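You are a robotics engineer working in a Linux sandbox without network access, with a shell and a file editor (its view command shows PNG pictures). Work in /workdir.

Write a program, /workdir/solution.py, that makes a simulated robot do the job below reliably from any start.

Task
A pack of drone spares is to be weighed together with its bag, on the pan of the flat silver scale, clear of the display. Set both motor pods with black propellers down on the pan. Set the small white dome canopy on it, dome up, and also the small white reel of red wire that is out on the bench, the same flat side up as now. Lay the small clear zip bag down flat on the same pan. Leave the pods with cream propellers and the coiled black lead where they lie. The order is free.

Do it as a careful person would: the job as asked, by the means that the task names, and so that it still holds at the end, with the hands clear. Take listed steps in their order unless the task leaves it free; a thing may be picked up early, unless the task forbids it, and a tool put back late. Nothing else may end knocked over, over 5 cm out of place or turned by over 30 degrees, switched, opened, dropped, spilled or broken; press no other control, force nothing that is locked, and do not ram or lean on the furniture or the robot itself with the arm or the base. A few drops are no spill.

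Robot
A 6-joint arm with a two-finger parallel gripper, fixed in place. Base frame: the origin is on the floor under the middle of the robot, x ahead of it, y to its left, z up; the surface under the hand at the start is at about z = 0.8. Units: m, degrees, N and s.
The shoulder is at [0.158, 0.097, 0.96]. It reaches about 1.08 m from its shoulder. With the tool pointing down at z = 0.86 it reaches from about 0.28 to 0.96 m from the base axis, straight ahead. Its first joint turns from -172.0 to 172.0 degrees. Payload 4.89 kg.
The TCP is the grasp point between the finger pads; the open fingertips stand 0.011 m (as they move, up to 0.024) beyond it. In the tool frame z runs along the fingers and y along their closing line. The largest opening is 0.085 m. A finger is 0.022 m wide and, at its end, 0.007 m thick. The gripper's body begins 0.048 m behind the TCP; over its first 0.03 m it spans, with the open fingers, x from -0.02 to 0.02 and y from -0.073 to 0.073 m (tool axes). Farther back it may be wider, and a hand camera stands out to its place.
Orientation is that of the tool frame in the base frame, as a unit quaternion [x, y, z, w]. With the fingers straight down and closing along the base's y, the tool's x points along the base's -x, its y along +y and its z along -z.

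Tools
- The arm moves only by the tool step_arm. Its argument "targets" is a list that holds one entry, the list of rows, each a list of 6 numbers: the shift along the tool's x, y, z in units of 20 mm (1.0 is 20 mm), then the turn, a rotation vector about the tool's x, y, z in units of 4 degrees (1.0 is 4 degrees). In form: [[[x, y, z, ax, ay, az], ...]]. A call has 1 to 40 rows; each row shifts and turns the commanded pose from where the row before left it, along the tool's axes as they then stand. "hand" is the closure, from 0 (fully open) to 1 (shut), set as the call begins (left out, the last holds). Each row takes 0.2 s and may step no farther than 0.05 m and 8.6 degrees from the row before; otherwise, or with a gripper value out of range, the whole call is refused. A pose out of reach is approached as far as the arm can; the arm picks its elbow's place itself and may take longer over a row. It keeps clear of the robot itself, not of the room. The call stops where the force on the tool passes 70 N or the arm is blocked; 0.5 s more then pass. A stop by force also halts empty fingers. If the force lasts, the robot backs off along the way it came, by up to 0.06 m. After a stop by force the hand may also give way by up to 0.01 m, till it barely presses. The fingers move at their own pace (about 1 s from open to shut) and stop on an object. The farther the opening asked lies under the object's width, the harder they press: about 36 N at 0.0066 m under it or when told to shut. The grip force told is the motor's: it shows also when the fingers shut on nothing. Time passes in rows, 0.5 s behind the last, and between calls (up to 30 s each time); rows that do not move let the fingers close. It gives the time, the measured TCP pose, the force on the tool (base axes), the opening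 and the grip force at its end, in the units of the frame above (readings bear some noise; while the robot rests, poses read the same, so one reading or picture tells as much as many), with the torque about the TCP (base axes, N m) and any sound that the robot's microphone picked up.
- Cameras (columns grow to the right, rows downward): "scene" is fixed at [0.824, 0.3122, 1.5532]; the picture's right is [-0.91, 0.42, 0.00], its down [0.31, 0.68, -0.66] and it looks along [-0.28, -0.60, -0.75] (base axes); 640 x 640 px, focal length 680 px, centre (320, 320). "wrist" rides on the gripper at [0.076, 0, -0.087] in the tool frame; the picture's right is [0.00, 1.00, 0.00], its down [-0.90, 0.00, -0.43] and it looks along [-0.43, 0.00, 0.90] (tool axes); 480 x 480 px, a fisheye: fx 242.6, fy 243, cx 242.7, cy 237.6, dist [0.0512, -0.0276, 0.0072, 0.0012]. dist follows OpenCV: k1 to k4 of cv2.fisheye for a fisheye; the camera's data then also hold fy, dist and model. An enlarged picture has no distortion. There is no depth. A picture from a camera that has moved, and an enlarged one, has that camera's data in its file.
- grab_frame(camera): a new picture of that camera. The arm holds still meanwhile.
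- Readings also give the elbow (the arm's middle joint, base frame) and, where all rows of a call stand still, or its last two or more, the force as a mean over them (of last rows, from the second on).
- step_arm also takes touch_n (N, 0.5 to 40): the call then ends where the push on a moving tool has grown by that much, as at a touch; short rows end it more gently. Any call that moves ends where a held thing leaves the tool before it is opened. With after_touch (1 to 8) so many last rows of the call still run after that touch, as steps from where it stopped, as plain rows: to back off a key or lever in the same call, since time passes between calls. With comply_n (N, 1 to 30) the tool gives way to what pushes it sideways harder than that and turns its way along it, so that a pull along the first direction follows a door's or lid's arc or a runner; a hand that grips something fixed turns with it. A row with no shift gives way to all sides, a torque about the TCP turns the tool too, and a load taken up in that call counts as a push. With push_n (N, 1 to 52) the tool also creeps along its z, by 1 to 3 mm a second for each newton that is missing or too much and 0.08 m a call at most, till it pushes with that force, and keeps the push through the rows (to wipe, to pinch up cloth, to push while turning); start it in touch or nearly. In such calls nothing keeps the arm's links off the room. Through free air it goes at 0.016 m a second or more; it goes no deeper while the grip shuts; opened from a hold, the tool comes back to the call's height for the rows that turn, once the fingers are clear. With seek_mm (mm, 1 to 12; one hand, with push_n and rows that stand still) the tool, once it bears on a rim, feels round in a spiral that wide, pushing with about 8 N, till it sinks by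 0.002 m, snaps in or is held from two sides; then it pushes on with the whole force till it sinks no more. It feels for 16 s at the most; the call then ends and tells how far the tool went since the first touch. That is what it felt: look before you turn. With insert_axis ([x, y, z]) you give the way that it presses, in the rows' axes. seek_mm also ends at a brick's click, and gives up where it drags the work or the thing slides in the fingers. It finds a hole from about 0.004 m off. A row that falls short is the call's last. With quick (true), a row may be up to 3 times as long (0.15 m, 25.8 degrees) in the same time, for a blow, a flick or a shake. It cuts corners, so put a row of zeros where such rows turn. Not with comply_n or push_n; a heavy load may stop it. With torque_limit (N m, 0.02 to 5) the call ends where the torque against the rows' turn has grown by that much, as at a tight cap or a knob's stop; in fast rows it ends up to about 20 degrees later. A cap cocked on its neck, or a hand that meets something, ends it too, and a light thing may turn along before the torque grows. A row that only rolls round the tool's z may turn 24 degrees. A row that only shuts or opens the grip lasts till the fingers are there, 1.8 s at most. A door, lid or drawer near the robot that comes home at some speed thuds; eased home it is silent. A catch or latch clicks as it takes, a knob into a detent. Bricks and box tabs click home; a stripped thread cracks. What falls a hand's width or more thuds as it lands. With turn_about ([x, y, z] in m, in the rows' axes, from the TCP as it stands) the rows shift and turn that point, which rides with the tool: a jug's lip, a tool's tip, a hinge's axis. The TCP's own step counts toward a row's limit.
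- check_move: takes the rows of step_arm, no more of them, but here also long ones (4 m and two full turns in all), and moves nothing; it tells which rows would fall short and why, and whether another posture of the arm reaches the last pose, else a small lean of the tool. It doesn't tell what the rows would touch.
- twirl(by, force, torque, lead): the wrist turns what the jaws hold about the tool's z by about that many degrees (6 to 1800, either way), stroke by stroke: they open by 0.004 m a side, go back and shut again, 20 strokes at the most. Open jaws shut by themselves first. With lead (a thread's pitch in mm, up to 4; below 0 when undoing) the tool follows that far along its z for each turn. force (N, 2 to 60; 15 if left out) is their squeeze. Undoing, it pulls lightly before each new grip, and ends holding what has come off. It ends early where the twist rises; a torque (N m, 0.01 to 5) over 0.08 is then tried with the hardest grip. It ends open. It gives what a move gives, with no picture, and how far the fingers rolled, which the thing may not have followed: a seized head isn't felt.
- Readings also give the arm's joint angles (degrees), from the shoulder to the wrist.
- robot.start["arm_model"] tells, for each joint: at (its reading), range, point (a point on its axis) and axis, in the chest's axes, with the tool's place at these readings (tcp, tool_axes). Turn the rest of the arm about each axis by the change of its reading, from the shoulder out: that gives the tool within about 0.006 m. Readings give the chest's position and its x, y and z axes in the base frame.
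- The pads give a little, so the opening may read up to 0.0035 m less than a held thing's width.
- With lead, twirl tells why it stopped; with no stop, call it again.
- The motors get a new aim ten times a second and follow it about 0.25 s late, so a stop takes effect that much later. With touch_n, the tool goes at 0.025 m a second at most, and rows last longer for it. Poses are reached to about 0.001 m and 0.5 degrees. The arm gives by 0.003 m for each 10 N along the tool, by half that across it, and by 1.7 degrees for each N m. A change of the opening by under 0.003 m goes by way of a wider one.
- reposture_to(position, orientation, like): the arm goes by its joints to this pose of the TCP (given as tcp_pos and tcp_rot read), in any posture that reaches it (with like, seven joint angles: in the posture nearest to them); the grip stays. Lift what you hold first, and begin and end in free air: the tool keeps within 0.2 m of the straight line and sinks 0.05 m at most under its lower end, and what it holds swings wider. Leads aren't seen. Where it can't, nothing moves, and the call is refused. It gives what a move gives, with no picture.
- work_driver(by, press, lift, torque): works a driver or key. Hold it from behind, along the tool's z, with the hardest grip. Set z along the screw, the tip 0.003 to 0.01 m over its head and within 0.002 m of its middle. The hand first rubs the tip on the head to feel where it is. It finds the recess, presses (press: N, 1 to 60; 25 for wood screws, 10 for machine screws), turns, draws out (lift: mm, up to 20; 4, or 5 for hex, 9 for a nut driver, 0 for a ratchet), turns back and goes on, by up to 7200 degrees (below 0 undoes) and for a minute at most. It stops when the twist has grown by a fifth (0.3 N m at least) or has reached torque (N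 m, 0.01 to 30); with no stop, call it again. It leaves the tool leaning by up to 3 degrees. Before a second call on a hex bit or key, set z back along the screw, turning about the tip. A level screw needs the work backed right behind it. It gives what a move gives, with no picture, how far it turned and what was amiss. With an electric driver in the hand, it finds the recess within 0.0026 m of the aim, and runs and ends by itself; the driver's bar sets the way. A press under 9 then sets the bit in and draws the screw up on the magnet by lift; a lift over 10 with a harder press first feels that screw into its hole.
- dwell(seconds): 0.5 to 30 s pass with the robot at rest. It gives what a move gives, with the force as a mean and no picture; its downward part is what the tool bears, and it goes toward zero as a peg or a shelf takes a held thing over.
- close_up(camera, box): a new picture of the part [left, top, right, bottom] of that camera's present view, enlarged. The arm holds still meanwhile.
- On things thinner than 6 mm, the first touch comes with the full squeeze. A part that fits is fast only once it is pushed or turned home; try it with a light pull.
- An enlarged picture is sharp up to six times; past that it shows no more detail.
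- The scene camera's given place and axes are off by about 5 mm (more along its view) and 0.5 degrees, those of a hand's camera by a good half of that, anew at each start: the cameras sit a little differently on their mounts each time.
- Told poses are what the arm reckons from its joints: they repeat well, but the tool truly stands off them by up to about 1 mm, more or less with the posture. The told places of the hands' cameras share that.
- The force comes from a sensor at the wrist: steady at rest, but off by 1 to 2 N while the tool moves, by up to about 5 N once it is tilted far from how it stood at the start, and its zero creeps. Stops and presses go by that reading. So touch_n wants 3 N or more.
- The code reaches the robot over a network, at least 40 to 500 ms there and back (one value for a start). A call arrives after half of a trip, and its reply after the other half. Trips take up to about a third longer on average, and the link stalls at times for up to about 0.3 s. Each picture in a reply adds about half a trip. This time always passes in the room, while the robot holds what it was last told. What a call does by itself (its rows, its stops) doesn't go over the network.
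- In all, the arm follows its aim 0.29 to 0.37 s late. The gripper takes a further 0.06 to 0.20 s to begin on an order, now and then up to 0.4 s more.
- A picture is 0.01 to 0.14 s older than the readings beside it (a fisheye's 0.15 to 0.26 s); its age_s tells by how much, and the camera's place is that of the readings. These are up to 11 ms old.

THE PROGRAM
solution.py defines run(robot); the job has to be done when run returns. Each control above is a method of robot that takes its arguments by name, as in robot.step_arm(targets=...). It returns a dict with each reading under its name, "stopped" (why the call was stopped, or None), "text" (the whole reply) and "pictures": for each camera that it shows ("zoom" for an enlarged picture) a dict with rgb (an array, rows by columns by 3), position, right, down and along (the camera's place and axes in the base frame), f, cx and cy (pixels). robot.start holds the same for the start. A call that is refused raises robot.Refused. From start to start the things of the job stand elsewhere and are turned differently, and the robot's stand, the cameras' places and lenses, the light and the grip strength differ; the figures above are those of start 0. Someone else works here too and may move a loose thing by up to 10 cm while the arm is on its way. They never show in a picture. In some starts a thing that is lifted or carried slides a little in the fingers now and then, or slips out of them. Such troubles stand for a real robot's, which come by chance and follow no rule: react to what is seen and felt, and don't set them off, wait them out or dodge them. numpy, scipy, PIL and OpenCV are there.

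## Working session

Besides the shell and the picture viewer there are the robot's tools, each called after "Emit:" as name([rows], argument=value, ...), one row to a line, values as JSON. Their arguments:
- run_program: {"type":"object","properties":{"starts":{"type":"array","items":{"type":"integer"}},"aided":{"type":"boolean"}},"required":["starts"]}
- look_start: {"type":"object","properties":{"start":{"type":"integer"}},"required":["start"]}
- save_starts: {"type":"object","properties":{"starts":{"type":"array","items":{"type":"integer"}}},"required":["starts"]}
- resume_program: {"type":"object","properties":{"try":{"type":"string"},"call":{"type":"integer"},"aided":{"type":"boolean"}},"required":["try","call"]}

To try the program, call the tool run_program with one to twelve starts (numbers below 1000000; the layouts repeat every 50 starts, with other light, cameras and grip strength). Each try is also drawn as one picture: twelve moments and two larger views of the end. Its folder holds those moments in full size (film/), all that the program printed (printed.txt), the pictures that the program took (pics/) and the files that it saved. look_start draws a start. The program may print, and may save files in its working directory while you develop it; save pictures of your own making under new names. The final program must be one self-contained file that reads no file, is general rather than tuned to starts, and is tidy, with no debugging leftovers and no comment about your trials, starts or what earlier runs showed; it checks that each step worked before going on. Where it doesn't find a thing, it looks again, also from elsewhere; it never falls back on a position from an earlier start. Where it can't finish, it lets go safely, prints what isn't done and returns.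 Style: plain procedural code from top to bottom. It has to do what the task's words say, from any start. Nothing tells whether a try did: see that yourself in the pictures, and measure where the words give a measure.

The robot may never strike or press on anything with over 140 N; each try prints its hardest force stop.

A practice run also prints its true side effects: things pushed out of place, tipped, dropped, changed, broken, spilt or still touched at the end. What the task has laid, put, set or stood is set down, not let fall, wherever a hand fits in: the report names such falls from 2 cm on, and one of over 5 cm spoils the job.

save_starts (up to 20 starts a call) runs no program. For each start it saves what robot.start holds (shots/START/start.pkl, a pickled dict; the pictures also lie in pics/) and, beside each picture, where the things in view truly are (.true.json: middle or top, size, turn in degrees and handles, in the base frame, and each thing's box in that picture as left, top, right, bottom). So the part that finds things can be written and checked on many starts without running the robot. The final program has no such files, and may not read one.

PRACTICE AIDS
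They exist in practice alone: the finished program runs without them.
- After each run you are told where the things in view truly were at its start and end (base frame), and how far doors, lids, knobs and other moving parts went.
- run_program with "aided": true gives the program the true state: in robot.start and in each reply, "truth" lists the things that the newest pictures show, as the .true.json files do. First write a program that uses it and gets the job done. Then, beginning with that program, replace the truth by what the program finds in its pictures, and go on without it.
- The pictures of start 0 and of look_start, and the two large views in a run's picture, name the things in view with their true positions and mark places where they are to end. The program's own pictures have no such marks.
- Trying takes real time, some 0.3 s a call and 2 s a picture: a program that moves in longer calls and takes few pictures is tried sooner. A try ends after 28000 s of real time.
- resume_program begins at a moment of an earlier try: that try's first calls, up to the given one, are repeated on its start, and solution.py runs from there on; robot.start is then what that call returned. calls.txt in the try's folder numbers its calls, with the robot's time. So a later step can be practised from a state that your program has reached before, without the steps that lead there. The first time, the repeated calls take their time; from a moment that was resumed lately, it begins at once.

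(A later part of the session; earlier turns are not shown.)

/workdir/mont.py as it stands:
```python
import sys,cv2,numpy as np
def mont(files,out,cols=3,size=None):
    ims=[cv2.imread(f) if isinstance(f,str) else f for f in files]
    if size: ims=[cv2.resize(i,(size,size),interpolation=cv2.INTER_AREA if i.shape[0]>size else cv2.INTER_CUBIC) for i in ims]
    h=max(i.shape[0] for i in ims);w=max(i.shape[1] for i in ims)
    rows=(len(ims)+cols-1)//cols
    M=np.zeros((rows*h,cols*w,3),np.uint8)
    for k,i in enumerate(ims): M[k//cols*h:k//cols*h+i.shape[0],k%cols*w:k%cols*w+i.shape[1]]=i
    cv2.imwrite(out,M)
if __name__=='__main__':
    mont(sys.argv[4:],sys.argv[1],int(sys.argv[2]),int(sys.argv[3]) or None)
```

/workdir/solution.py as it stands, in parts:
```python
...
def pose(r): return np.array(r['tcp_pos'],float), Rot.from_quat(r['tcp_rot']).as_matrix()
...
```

View /workdir/v/a.png

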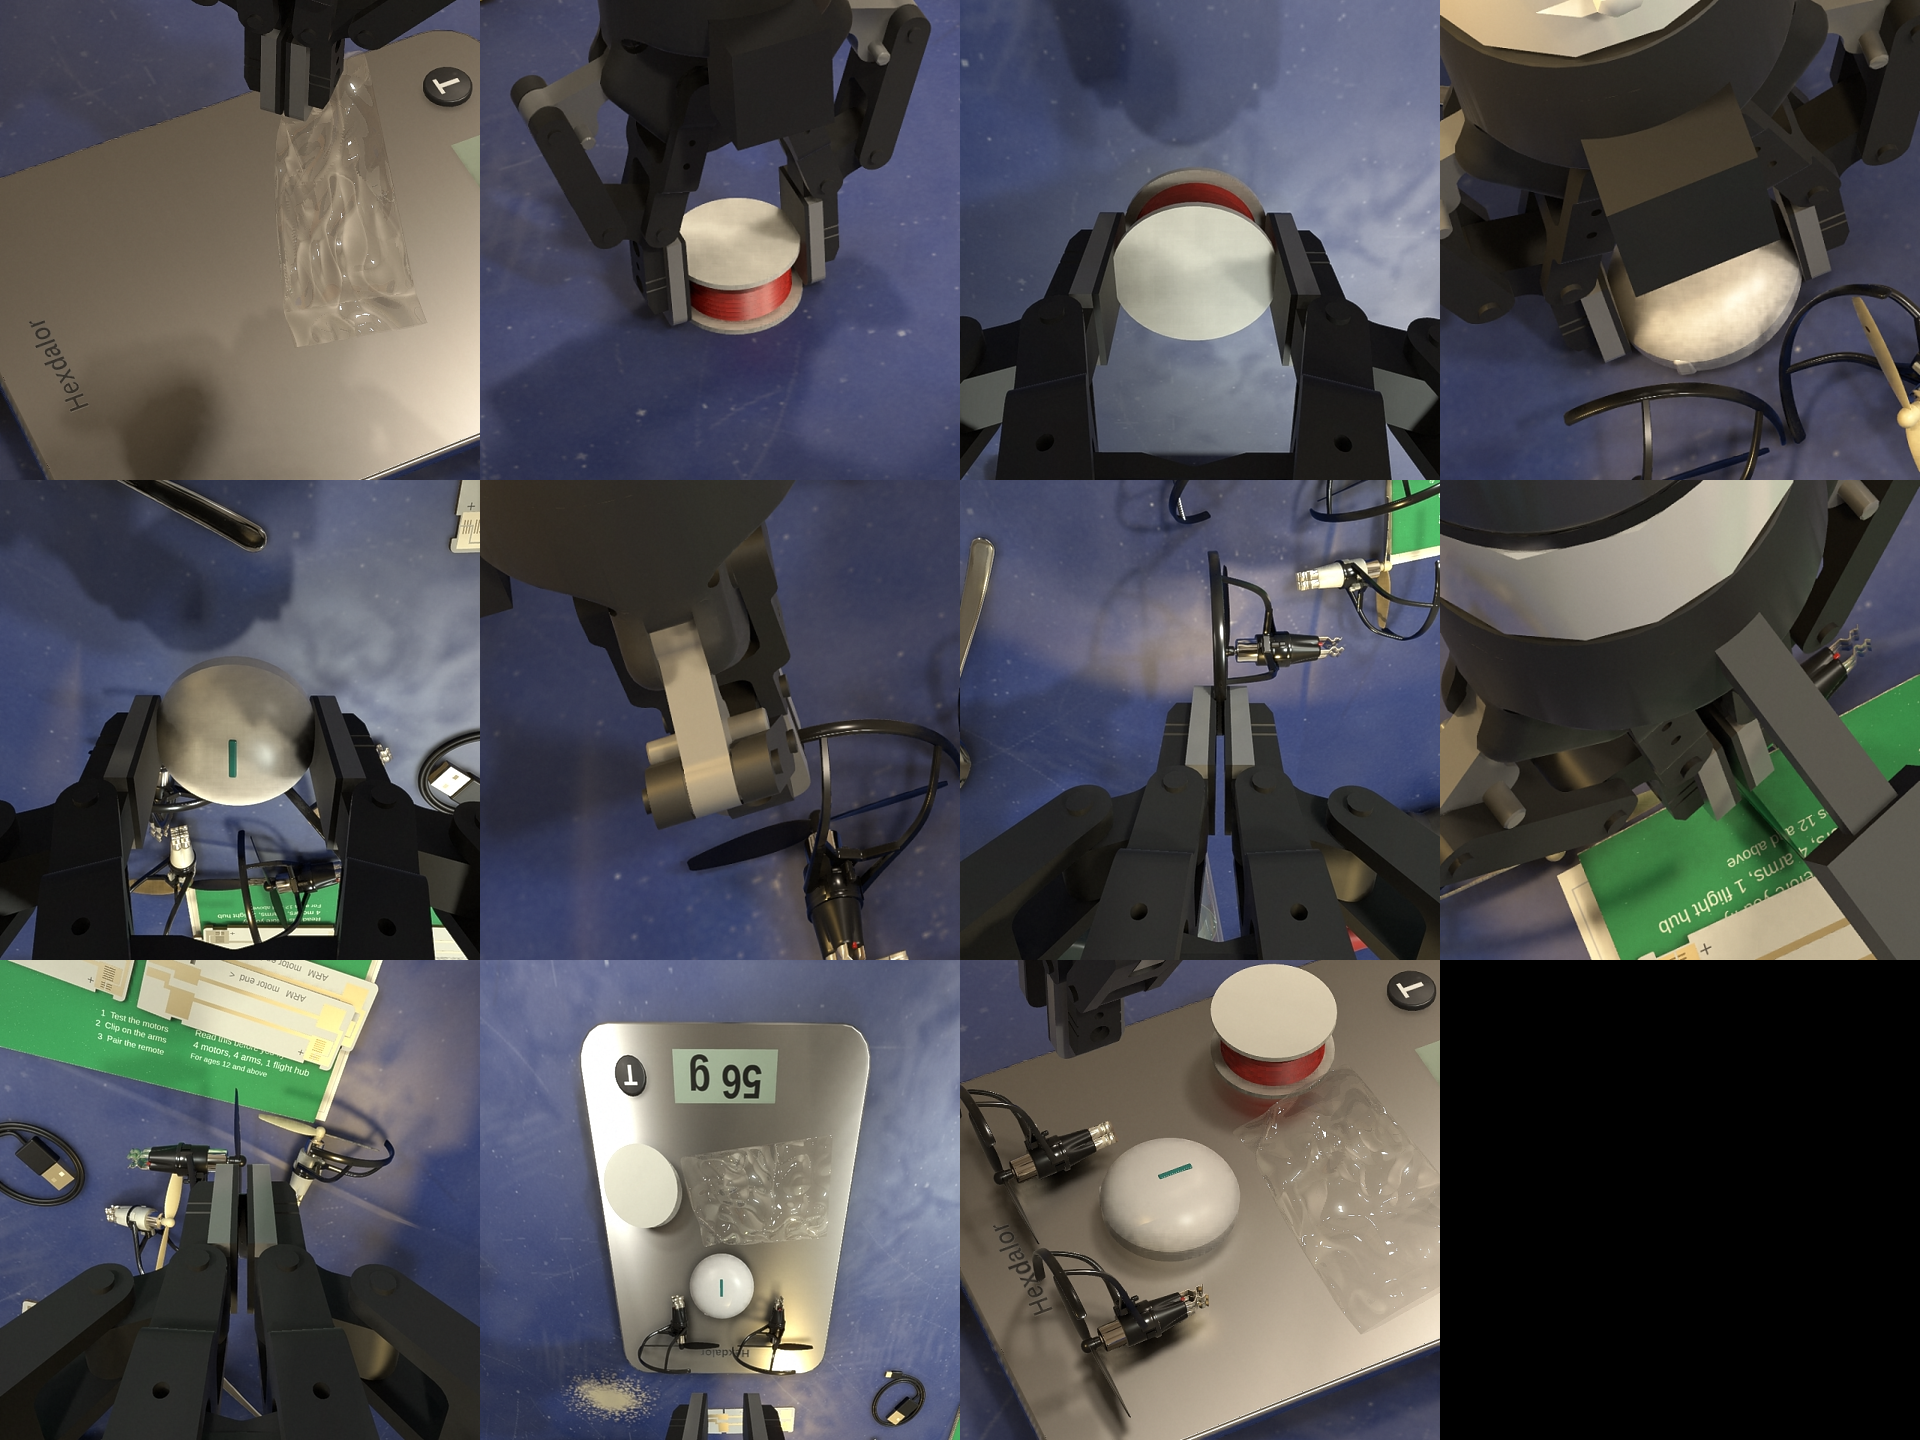

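```bash
cd /workdir; mkdir -p src; cat > src/a_base.py <<'E'
"""Put two black motor pods, the canopy, the wire reel and the zip bag on the pan of the scale.

Things are found with the wrist camera. Lengths are in metres and angles in degrees.
"""
import cv2
import numpy as np
from scipy.ndimage import map_coordinates, maximum_filter
from scipy.optimize import least_squares, minimize
from scipy.spatial import cKDTree
from scipy.spatial.transform import Rotation

UP = np.array([0.0, 0.0, 1.0])
BENCH = 0.8                                 # height of the bench top
TOOL_DOWN = np.diag([-1.0, 1.0, -1.0])      # fingers down, closing along the base's y
OPEN = 0.0853
WRIST = 0.26                                # from the TCP back to the wrist's housing
WRIST_REACH = 0.86                          # comfortable distance of the wrist from the first joint
YAW_RANGE = (-150.0, 115.0)                 # turns of the hand that the last joint allows
LOOK_HEIGHT = 0.115                         # TCP over a thing for a close look
SURVEY_HEIGHT = 0.25
STILL = [[0.0] * 6]

state = {}                                  # robot, last reading, camera mount, what was seen


# ---------------------------------------------------------------- geometry

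def unit(v):
    return v / np.linalg.norm(v)


def spin(yaw):
    return Rotation.from_euler("z", yaw, degrees=True).as_matrix()


def heading(v):
    return np.degrees(np.arctan2(v[1], v[0]))


def wrap(angle):
    return (angle + 180.0) % 360.0 - 180.0


def at(p, z):
    return np.array([p[0], p[1], z], float)


def lean_to(axis):
    """The shortest turn that takes straight down to the given axis."""
    normal = np.cross(-UP, axis)
    sine = np.linalg.norm(normal)
    return Rotation.from_rotvec(normal / max(sine, 1e-9) * np.arctan2(sine, -axis[2])).as_matrix()


def tool_frame(yaw, axis=-UP):
    return lean_to(axis) @ spin(yaw) @ TOOL_DOWN


def yaw_of(frame):
    return heading((lean_to(frame[:, 2]).T @ frame @ TOOL_DOWN)[:, 0])


def reach_axis(p):
    """Tool axis at p: straight down, or leaning so that the wrist stays in reach and stays
    over the front of the bench, since lamps and shelves overhang its back."""
    base = state["first_joint"]
    wrist = np.array([min(p[0], state["wrist_limit"]), p[1]]) - base
    wrist = base + wrist * min(1.0, WRIST_REACH / np.linalg.norm(wrist))
    out = (p[:2] - wrist) / WRIST
    out *= min(1.0, 0.6 / max(np.linalg.norm(out), 1e-9))
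    return at(out, -np.sqrt(1.0 - out @ out))


# ---------------------------------------------------------------- arm and hand

def tool_pose():
    reading = state["reading"]
    return np.array(reading["tcp_pos"], float), Rotation.from_quat(reading["tcp_rot"]).as_matrix()


def finger_gap():
    return state["reading"]["finger_gap"]


def tip_length(gap):
    """How far the fingertips stand beyond the TCP at an opening."""
    return float(np.interp(gap, [0.017, 0.034, 0.051, 0.0685, OPEN], [0.0243, 0.023, 0.0205, 0.0165, 0.0106]))


def step(rows, gap=None, **options):
    """Send rows to the arm. True if they all ran."""
    if gap is not None:
        options["hand"] = float(np.interp(gap, [0.0, 0.0088, 0.0512, OPEN], [1.0, 0.9, 0.4, 0.0]))
    for first in range(0, len(rows), 40):
        state["reading"] = state["robot"].step_arm(targets=[rows[first:first + 40]], **options)
        if state["reading"]["stopped"]:
            return False
    return True


def rows_through(legs):
    """Rows for straight legs, each (position, frame, longest step), from the present pose."""
    here, frame = tool_pose()
    rows = []
    for goal, goal_frame, stride in legs:
        start, axis, yaw, goal_yaw = here, frame[:, 2], yaw_of(frame), yaw_of(goal_frame)
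        turn = np.hypot(goal_yaw - yaw, np.degrees(np.linalg.norm(goal_frame[:, 2] - axis)) * 1.3)
        count = int(max(np.linalg.norm(goal - start) / stride, turn / 7.8)) + 1
        for t in np.arange(1, count + 1) / count:
            there = start + t * (goal - start)
            turned = tool_frame(yaw + t * (goal_yaw - yaw), unit(axis + t * (goal_frame[:, 2] - axis)))
            twist = Rotation.from_matrix(frame.T @ turned).as_rotvec(degrees=True)
            rows.append(np.r_[frame.T @ (there - here) / 0.02, twist / 4.0].tolist())
            here, frame = there, turned
    return rows


def move(*legs, **options):
    return step(rows_through(legs) + STILL, **options)


def set_hand(gap, **options):
    return step(STILL * 4, gap=gap, **options)


def hover(p, yaw):
    """Take the open, empty hand to p, rising first where it is low."""
    here, frame = tool_pose()
    legs = [(p, tool_frame(yaw, reach_axis(p)), 0.045)]
    if here[2] < BENCH + LOOK_HEIGHT - 0.01:
        clear = at(here, BENCH + LOOK_HEIGHT)
        move((clear, frame, 0.02))
    move(*legs, gap=OPEN)


# ---------------------------------------------------------------- camera

def camera_axes(camera):
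    return np.stack([camera["right"], camera["down"], camera["along"]], axis=1)


def project(view, points):
    local = (points - view["position"]) @ view["axes"]
    return local[..., :2] / np.maximum(local[..., 2:], 1e-3) * view["f"] + view["centre"]


def back_project(view, pixels, z):
    rays = np.c_[(pixels - view["centre"]) / view["f"], np.ones(len(pixels))] @ view["axes"].T
    return view["position"] + rays * ((z - view["position"][2]) / rays[:, 2:])


def corrected(view, error):
    """The view with the mount's error (shift and turn, in the camera's axes) taken out."""
    axes = view["told_axes"]
    return dict(view, position=view["told_position"] + axes @ error[:3],
                axes=axes @ Rotation.from_rotvec(error[3:]).as_matrix())


def as_view(picture):
    centre = np.array([picture["cx"], picture["cy"]])
    rows, cols = np.indices(picture["rgb"].shape[:2])
    across, down = (cols - centre[0]) / picture["f"], (rows - centre[1]) / picture["f"]
    free = (down < 0.12) | ((np.abs(across) < 0.26) & (down < 0.55))    # not hidden by the open hand
    free &= np.hypot(across, down) < 1.9
    view = {"rgb": np.asarray(picture["rgb"], np.float32), "free": free.astype(np.float32),
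            "f": picture["f"], "centre": centre,
            "told_position": np.array(picture["position"]), "told_axes": camera_axes(picture)}
    return corrected(view, state["mount_error"])


def photograph(middle, half):
    """An enlarged wrist picture of the square that reaches half round the middle."""
    here, frame = tool_pose()
    lens = state["lens"]
    corners = middle + half * np.array([[1, 0, 0], [-1, 0, 0], [0, 1, 0], [0, -1, 0]]) @ spin(yaw_of(frame)).T
    local = ((corners - here) @ frame - lens["place"]) @ lens["axes"]
    off = np.linalg.norm(local[:, :2], axis=1, keepdims=True) + 1e-9
    pixels = lens["centre"] + lens["f"] * np.arctan2(off, local[:, 2:]) * local[:, :2] / off
    side = np.clip(np.ptp(pixels, axis=0).max(), 60, 320)
    corner = np.clip((pixels.min(axis=0) + pixels.max(axis=0) - side) / 2, 0, lens["size"] - side)
    box = [int(v) for v in np.r_[corner, corner + side]]
    view = as_view(state["robot"].close_up(camera="wrist", box=box)["pictures"]["zoom"])
    return dict(view, middle=np.array(middle, float), half=half)


def look_at(middle, half, yaw=0.0, shift=(0.0, 0.0), height=LOOK_HEIGHT):
    hover(middle + at(shift, height), yaw)
    return photograph(middle, half)


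def plane(middle, half, cell):
    """Points of a level square; rows run along the base's x and columns along its y."""
    ticks = np.arange(-round(half / cell), round(half / cell) + 1) * cell
    x, y = np.meshgrid(ticks, ticks, indexing="ij")
    return np.stack([x, y, np.zeros_like(x)], axis=-1) + middle


def sample(view, points, layer="rgb"):
    """What a view shows at an array of points."""
    pixels = project(view, points).astype(np.float32)
    flat = pixels.reshape(-1, pixels.shape[-2], 2)
    values = cv2.remap(view[layer], flat[..., 0], flat[..., 1], cv2.INTER_LINEAR)
    return values.reshape(points.shape[:-1] + view[layer].shape[2:])


def blur(image, sigma):
    return cv2.GaussianBlur(image, (0, 0), sigma)


def begin(robot):
    start = robot.start
    state.clear()
    state.update(robot=robot, reading=start, mount_error=np.zeros(6), scale=None, survey=[], wrist_limit=0.72,
                 first_joint=np.array(start["arm_model"]["point"][0][:2]) + start["chest position"][:2])
    here, frame = tool_pose()
    wrist = start["pictures"]["wrist"]
    state["lens"] = {"place": (wrist["position"] - here) @ frame, "axes": frame.T @ camera_axes(wrist),
                     "f": wrist["f"], "centre": np.array([wrist["cx"], wrist["cy"]]), "size": len(wrist["rgb"])}
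E
cat > ex5.py <<'E'

import pickle
def run(robot):
    begin(robot); out={}
    T=lambda n:[t for t in robot.start['truth'] if n in t['name']]
    pan=np.array(T('scale pan')[0]['top'])
    def keep(k,v): out[k]={a:(b.astype(np.uint8) if a in('rgb','free') else b) for a,b in v.items()}
    for i,(x,y) in enumerate([(.55,.05),(.87,.05),(.87,-.25),(.55,-.25),(.55,-.55),(.87,-.55)]):
        keep('survey%d'%i,look_at(np.array([x,y,BENCH]),0.21,0,(0.04 if x<.7 else -.05,0),SURVEY_HEIGHT))
    state['wrist_limit']=pan[0]+0.25
    keep('reel',look_at(at(T('reel')[0]['centre'],BENCH),0.08,0))
    keep('scale',look_at(pan-[.018,0,0],0.14,0,(0.05,0),0.14))
    b=at(T('zip')[0]['centre'],BENCH)
    for i,(yaw,sh) in enumerate([(0,(0.04,-.04)),(70,(0,0.03)),(-60,(0,-0.02))]): keep('bag%d'%i,look_at(b,0.1,yaw,sh))
    keep('canopy',look_at(at(T('canopy')[0]['centre'],BENCH),0.08,0))
    p=pan+[0.24,0.2,-0.018]
    for i,sh in enumerate([(0.04,-0.09),(-.02,0),(0.04,0.09)]): keep('pod%d'%i,look_at(p,0.085,0,sh))
    out['truth']=robot.start['truth']
    pickle.dump(out,open('views.pkl','wb'))
E
cat src/a_base.py ex5.py > solution.py
```

```text
(no output)
```

Emit:
run_program(starts=[4,13,16,21], aided=true)

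```text
start 4: the program ran to its end; ended at 45 s after 30 calls; force stops 0; side effects: none; picture: runs/010_start4/film.png
truly, at the start (base frame, m): black anticlockwise motor pod middle [0.942, -0.076, 0.818], turned 178.0 degrees; bench scale pan top [0.678, -0.25, 0.818], turned -90.0 degrees; black anticlockwise motor pod middle [0.889, -0.034, 0.821], turned 87.0 degrees; drone canopy middle [1.02, -0.04, 0.809], turned 95.0 degrees; wire reel middle [0.681, -0.388, 0.811], turned -163.0 degrees; zip bag middle [0.666, -0.067, 0.804], its own corners [[0.622, -0.033, 0.805], [0.616, -0.091, 0.806], [0.71, -0.1, 0.804], [0.715, -0.042, 0.805]], 100% lying open; bench scale tare button middle [0.574, -0.305, 0.819], slid to -0.0 (shut 0.0, open 0.002); bench scale middle [0.66, -0.25, 0.809], turned -90.0 degrees
truly, at the end (base frame, m): black anticlockwise motor pod middle [0.942, -0.076, 0.818], turned 178.0 degrees; black anticlockwise motor pod middle [0.889, -0.034, 0.821], turned 87.0 degrees; drone canopy middle [1.02, -0.04, 0.809], turned 95.0 degrees; zip bag middle [0.666, -0.067, 0.804], its own corners [[0.622, -0.033, 0.805], [0.616, -0.091, 0.806], [0.71, -0.1, 0.804], [0.715, -0.042, 0.805]], 100% lying open; mixing pot middle [1.0, 0.1, 0.82], turned -90.0 degrees; propeller middle [0.943, -0.015, 0.805], turned to 0.0 degrees (shut 0.0, open 360.0); arm card middle [0.897, 0.041, 0.804], turned -180.0 degrees; arm card middle [0.891, 0.031, 0.806], turned 180.0 degrees; white clockwise motor pod middle [0.954, -0.031, 0.82], turned 2.0 degrees; propeller middle [0.901, -0.016, 0.806], turned to 1.3 degrees (shut 0.0, open 360.0); parts list middle [0.865, 0.039, 0.8], its own corners [[0.787, 0.087, 0.8], [0.794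, -0.02, 0.8], [0.944, -0.01, 0.8], [0.936, 0.098, 0.8]], 100% lying open; guide cover middle [0.86, 0.04, 0.803], turned to -0.0 degrees (shut 0.0, open 178.0); build guide middle [0.86, 0.04, 0.802], turned -86.0 degrees; propeller middle [0.886, -0.077, 0.821], turned to 0.0 degrees (shut 0.0, open 360.0); propeller middle [0.949, -0.094, 0.805], turned to 0.0 degrees (shut 0.0, open 360.0); white clockwise motor pod middle [0.878, -0.098, 0.816], turned -63.0 degrees
truly, parts that move: bench scale tare button slides from 0 (shut) to 2 (open) mm: -0 at the start, -0 to -0 on the way, -0 at the end; guide cover turns from 0 (shut) to 178 (open) degrees: -0 at the start, -0 to -0 on the way, -0 at the end; propeller turns from 0 (shut) to 360 (open) degrees: 1.3 at the start, 1.3 to 1.3 on the way, 1.3 at the end; propeller turns from 0 (shut) to 360 (open) degrees: 0 at the start, 0 to 0 on the way, 0 at the end; thrust stand switch turns from 0 (shut) to 24 (open) degrees: 0 at the start, 0 to 0 on the way, 0 at the end; throttle dial turns from 0 (shut) to 120 (open) degrees: 0 at the start, 0 to 0 on the way, 0 at the end; propeller turns from 0 (shut) to 360 (open) degrees: 0 at the start, 0 to 0 on the way, 0 at the end; charger mode slider slides from 0 (shut) to 32 (open) mm: 0 at the start, 0 to 0 on the way, 0 at the end

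start 13: the program ran to its end; ended at 40 s after 30 calls; force stops 0; side effects: none; picture: runs/010_start13/film.png
truly, at the start (base frame, m): black anticlockwise motor pod middle [0.892, -0.076, 0.818], turned 178.0 degrees; bench scale pan top [0.628, -0.25, 0.818], turned -90.0 degrees; black anticlockwise motor pod middle [0.839, -0.034, 0.821], turned 87.0 degrees; drone canopy middle [0.965, -0.107, 0.809], turned -94.0 degrees; wire reel middle [0.582, -0.546, 0.811], turned -152.0 degrees; zip bag middle [0.616, -0.066, 0.804], its own corners [[0.572, -0.033, 0.805], [0.566, -0.091, 0.806], [0.66, -0.1, 0.804], [0.665, -0.042, 0.805]], 100% lying open; arm card middle [0.747, 0.034, 0.804], turned 177.0 degrees; guide cover middle [0.81, 0.04, 0.803], turned to -0.0 degrees (shut 0.0, open 178.0); charging lead middle [0.757, -0.08, 0.801]; build guide middle [0.81, 0.04, 0.802], turned -86.0 degrees; USB plug middle [0.768, -0.076, 0.803], turned -124.0 degrees; parts list middle [0.815, 0.039, 0.8], its own corners [[0.737, 0.087, 0.8], [0.744, -0.02, 0.8], [0.894, -0.01, 0.8], [0.886, 0.098, 0.8]], 100% lying open; arm card middle [0.841, 0.031, 0.806], turned 180.0 degrees; arm card middle [0.847, 0.041, 0.804], turned -180.0 degrees; white clockwise motor pod middle [0.828, -0.098, 0.816], turned -63.0 degrees; propeller middle [0.851, -0.016, 0.806], turned to 1.3 degrees (shut 0.0, open 360.0)
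truly, at the end (base frame, m): black anticlockwise motor pod middle [0.892, -0.076, 0.818], turned 178.0 degrees; bench scale pan top [0.628, -0.25, 0.818], turned -90.0 degrees; black anticlockwise motor pod middle [0.839, -0.034, 0.821], turned 87.0 degrees; drone canopy middle [0.965, -0.107, 0.809], turned -94.0 degrees; wire reel middle [0.582, -0.546, 0.811], turned -152.0 degrees; zip bag middle [0.616, -0.066, 0.804], its own corners [[0.572, -0.033, 0.805], [0.566, -0.091, 0.806], [0.66, -0.1, 0.804], [0.665, -0.042, 0.805]], 100% lying open; mixing pot middle [0.95, 0.1, 0.82], turned -90.0 degrees; propeller middle [0.893, -0.015, 0.805], turned to 0.0 degrees (shut 0.0, open 360.0); arm card middle [0.847, 0.041, 0.804], turned -180.0 degrees; arm card middle [0.841, 0.031, 0.806], turned 180.0 degrees; white clockwise motor pod middle [0.904, -0.031, 0.82], turned 2.0 degrees; propeller middle [0.851, -0.016, 0.806], turned to 1.3 degrees (shut 0.0, open 360.0); parts list middle [0.815, 0.039, 0.8], its own corners [[0.737, 0.087, 0.8], [0.744, -0.02, 0.8], [0.894, -0.01, 0.8], [0.886, 0.098, 0.8]], 100% lying open; guide cover middle [0.81, 0.04, 0.803], turned to -0.0 degrees (shut 0.0, open 178.0); build guide middle [0.81, 0.04, 0.802], turned -86.0 degrees; propeller middle [0.836, -0.077, 0.821], turned to 0.0 degrees (shut 0.0, open 360.0)
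truly, parts that move: guide cover turns from 0 (shut) to 178 (open) degrees: -0 at the start, -0 to -0 on the way, -0 at the end; propeller turns from 0 (shut) to 360 (open) degrees: 1.3 at the start, 0 to 1.3 on the way, 1.3 at the end; propeller turns from 0 (shut) to 360 (open) degrees: 1.3 at the start, 1.3 to 1.3 on the way, 1.3 at the end; propeller turns from 0 (shut) to 360 (open) degrees: 0 at the start, 0 to 0 on the way, 0 at the end; propeller turns from 0 (shut) to 360 (open) degrees: 0 at the start, 0 to 0 on the way, 0 at the end; thrust stand switch turns from 0 (shut) to 24 (open) degrees: 0 at the start, 0 to 0 on the way, 0 at the end; throttle dial turns from 0 (shut) to 120 (open) degrees: 0 at the start, 0 to 0 on the way, 0 at the end; propeller turns from 0 (shut) to 360 (open) degrees: 0 at the start, 0 to 0 on the way, 0 at the end

start 16: the program ran to its end; ended at 47 s after 30 calls; force stops 0; side effects: none; picture: runs/010_start16/film.png
truly, at the start (base frame, m): black anticlockwise motor pod middle [0.942, -0.076, 0.818], turned 178.0 degrees; bench scale pan top [0.678, -0.25, 0.818], turned -90.0 degrees; black anticlockwise motor pod middle [0.889, -0.034, 0.821], turned 87.0 degrees; drone canopy middle [0.918, -0.139, 0.809], turned -90.0 degrees; wire reel middle [0.547, -0.42, 0.811], turned 37.0 degrees; zip bag middle [0.666, -0.067, 0.804], its own corners [[0.622, -0.033, 0.805], [0.616, -0.091, 0.806], [0.71, -0.1, 0.804], [0.715, -0.042, 0.805]], 100% lying open; bench scale tare button middle [0.574, -0.305, 0.819], slid to -0.0 (shut 0.0, open 0.002); bench scale middle [0.66, -0.25, 0.809], turned -90.0 degrees
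truly, at the end (base frame, m): black anticlockwise motor pod middle [0.942, -0.076, 0.818], turned 178.0 degrees; bench scale pan top [0.678, -0.25, 0.818], turned -90.0 degrees; black anticlockwise motor pod middle [0.889, -0.034, 0.821], turned 87.0 degrees; drone canopy middle [0.918, -0.139, 0.809], turned -90.0 degrees; wire reel middle [0.547, -0.42, 0.811], turned 37.0 degrees; zip bag middle [0.666, -0.067, 0.804], its own corners [[0.622, -0.033, 0.805], [0.616, -0.091, 0.806], [0.71, -0.1, 0.804], [0.715, -0.042, 0.805]], 100% lying open; mixing pot middle [1.0, 0.1, 0.82], turned -90.0 degrees; propeller middle [0.943, -0.015, 0.805], turned to 0.0 degrees (shut 0.0, open 360.0); arm card middle [0.897, 0.041, 0.804], turned -180.0 degrees; arm card middle [0.891, 0.031, 0.806], turned 180.0 degrees; white clockwise motor pod middle [0.954, -0.031, 0.82], turned 2.0 degrees; propeller middle [0.901, -0.016, 0.806], turned to 1.3 degrees (shut 0.0, open 360.0); parts list middle [0.865, 0.039, 0.8], its own corners [[0.787, 0.087, 0.8], [0.794, -0.02, 0.8], [0.944, -0.01, 0.8], [0.936, 0.098, 0.8]], 100% lying open; guide cover middle [0.86, 0.04, 0.803], turned to -0.0 degrees (shut 0.0, open 178.0); build guide middle [0.86, 0.04, 0.802], turned -86.0 degrees; propeller middle [0.886, -0.077, 0.821], turned to 0.0 degrees (shut 0.0, open 360.0)
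truly, parts that move: bench scale tare button slides from 0 (shut) to 2 (open) mm: -0 at the start, -0 to -0 on the way, -0 at the end; guide cover turns from 0 (shut) to 178 (open) degrees: -0 at the start, -0 to -0 on the way, -0 at the end; propeller turns from 0 (shut) to 360 (open) degrees: 1.3 at the start, 1.3 to 1.3 on the way, 1.3 at the end; propeller turns from 0 (shut) to 360 (open) degrees: 0 at the start, 0 to 0 on the way, 0 at the end; thrust stand switch turns from 0 (shut) to 24 (open) degrees: 0 at the start, 0 to 0 on the way, 0 at the end; throttle dial turns from 0 (shut) to 120 (open) degrees: 0 at the start, 0 to 0 on the way, 0 at the end; propeller turns from 0 (shut) to 360 (open) degrees: 0 at the start, 0 to 0 on the way, 0 at the end; charger mode slider slides from 0 (shut) to 32 (open) mm: 0 at the start, 0 to 0 on the way, 0 at the end

start 21: the program ran to its end; ended at 36 s after 30 calls; force stops 0; side effects: none; picture: runs/010_start21/film.png
truly, at the start (base frame, m): black anticlockwise motor pod middle [0.892, -0.076, 0.818], turned 178.0 degrees; bench scale pan top [0.628, -0.25, 0.818], turned -90.0 degrees; black anticlockwise motor pod middle [0.839, -0.034, 0.821], turned 87.0 degrees; drone canopy middle [0.868, -0.139, 0.809], turned -90.0 degrees; wire reel middle [0.638, -0.409, 0.811], turned -139.0 degrees; zip bag middle [0.616, -0.066, 0.804], its own corners [[0.572, -0.033, 0.805], [0.566, -0.091, 0.806], [0.66, -0.1, 0.804], [0.665, -0.042, 0.805]], 100% lying open; arm card middle [0.747, 0.034, 0.804], turned 177.0 degrees; hub power key middle [0.773, 0.223, 0.806], slid to -0.0 (shut 0.0, open 0.002); guide cover middle [0.81, 0.04, 0.803], turned to -0.0 degrees (shut 0.0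, open 178.0); build guide middle [0.81, 0.04, 0.802], turned -86.0 degrees; micro plug middle [0.728, -0.094, 0.802], turned -93.0 degrees; flight hub middle [0.8, 0.25, 0.809], turned -90.0 degrees; parts list middle [0.815, 0.039, 0.8], its own corners [[0.737, 0.087, 0.8], [0.744, -0.02, 0.8], [0.894, -0.01, 0.8], [0.886, 0.098, 0.8]], 100% lying open; charging lead middle [0.757, -0.08, 0.801]; USB plug middle [0.768, -0.076, 0.803], turned -124.0 degrees; arm card middle [0.841, 0.031, 0.806], turned 180.0 degrees
truly, at the end (base frame, m): black anticlockwise motor pod middle [0.892, -0.076, 0.818], turned 178.0 degrees; bench scale pan top [0.628, -0.25, 0.818], turned -90.0 degrees; black anticlockwise motor pod middle [0.839, -0.034, 0.821], turned 87.0 degrees; drone canopy middle [0.868, -0.139, 0.809], turned -90.0 degrees; wire reel middle [0.638, -0.409, 0.811], turned -139.0 degrees; zip bag middle [0.616, -0.066, 0.804], its own corners [[0.572, -0.033, 0.805], [0.566, -0.091, 0.806], [0.66, -0.1, 0.804], [0.665, -0.042, 0.805]], 100% lying open; mixing pot middle [0.95, 0.1, 0.82], turned -90.0 degrees; propeller middle [0.893, -0.015, 0.805], turned to 0.0 degrees (shut 0.0, open 360.0); arm card middle [0.847, 0.041, 0.804], turned -180.0 degrees; arm card middle [0.841, 0.031, 0.806], turned 180.0 degrees; white clockwise motor pod middle [0.904, -0.031, 0.82], turned 2.0 degrees; propeller middle [0.851, -0.016, 0.806], turned to 1.3 degrees (shut 0.0, open 360.0); parts list middle [0.815, 0.039, 0.8], its own corners [[0.737, 0.087, 0.8], [0.744, -0.02, 0.8], [0.894, -0.01, 0.8], [0.886, 0.098, 0.8]], 100% lying open; guide cover middle [0.81, 0.04, 0.803], turned to -0.0 degrees (shut 0.0, open 178.0); build guide middle [0.81, 0.04, 0.802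], turned -86.0 degrees; propeller middle [0.836, -0.077, 0.821], turned to 0.0 degrees (shut 0.0, open 360.0)
truly, parts that move: hub power key slides from 0 (shut) to 2 (open) mm: -0 at the start, -0 to -0 on the way, -0 at the end; guide cover turns from 0 (shut) to 178 (open) degrees: -0 at the start, -0 to -0 on the way, -0 at the end; propeller turns from 0 (shut) to 360 (open) degrees: 1.3 at the start, 1.3 to 1.3 on the way, 1.3 at the end; propeller turns from 0 (shut) to 360 (open) degrees: 0 at the start, 0 to 0 on the way, 0 at the end; propeller turns from 0 (shut) to 360 (open) degrees: 0 at the start, 0 to 0 on the way, 0 at the end; thrust stand switch turns from 0 (shut) to 24 (open) degrees: 0 at the start, 0 to 0 on the way, 0 at the end; throttle dial turns from 0 (shut) to 120 (open) degrees: 0 at the start, 0 to 0 on the way, 0 at the end; propeller turns from 0 (shut) to 360 (open) degrees: 0 at the start, 0 to 0 on the way, 0 at the end
```

```bash
cd /workdir; python3 mont.py v/a.png 5 384 runs/010_start4/pics/*zoom.png
```

```text
(no output)
```

View /workdir/v/a.png

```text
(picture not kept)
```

```bash
cd /workdir
sed -i 's/^SURVEY_HEIGHT = 0.25/SURVEY_HEIGHT = 0.3/' src/a_base.py
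cat > ex5.py <<'E'

import pickle
def run(robot):
    begin(robot); out={}
    T=lambda n:[t for t in robot.start['truth'] if n in t['name']]
    pan=np.array(T('scale pan')[0]['top'])
    def keep(k,v): out[k]={a:(b.astype(np.uint8) if a in('rgb','free') else b) for a,b in v.items()}
    i=0
    for x,y in [(.5,0),(.74,0),(.98,0),(.98,-.48),(.74,-.48),(.5,-.48)]:
        hover(np.array([min(x-.025,.81),y,BENCH+SURVEY_HEIGHT]),0)
        for s in (-.12,.12):
            keep('survey%d'%i,photograph(np.array([x,y+s,BENCH]),0.17)); i+=1
    state['wrist_limit']=pan[0]+0.25
    keep('reel',look_at(at(T('reel')[0]['centre'],BENCH),0.08,0))
    keep('scale',look_at(pan-[.018,0,0],0.14,0,(0.0,0),0.18))
    b=at(T('zip')[0]['centre'],BENCH)
    for i,(yaw,sh) in enumerate([(70,(0,0.0)),(-60,(0,0.0)),(0,(0.0,-.04)),(0,(0,0.04))]): keep('bag%d'%i,look_at(b,0.085,yaw,sh))
    keep('canopy',look_at(at(T('canopy')[0]['centre'],BENCH),0.08,0))
    for k,p in enumerate([pan+[0.272,0.178,-0.018],pan+[0.205,0.228,-0.018]]):
      for i,sh in enumerate([(0.0,-0.075),(0.02,0),(0.0,0.075)]): keep('pod%d%d'%(k,i),look_at(p+[0,0,.01],0.06,0,sh,0.105))
    out['truth']=robot.start['truth']
    pickle.dump(out,open('views.pkl','wb'))
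E
cat src/a_base.py ex5.py > solution.py
```

```text
(no output)
```

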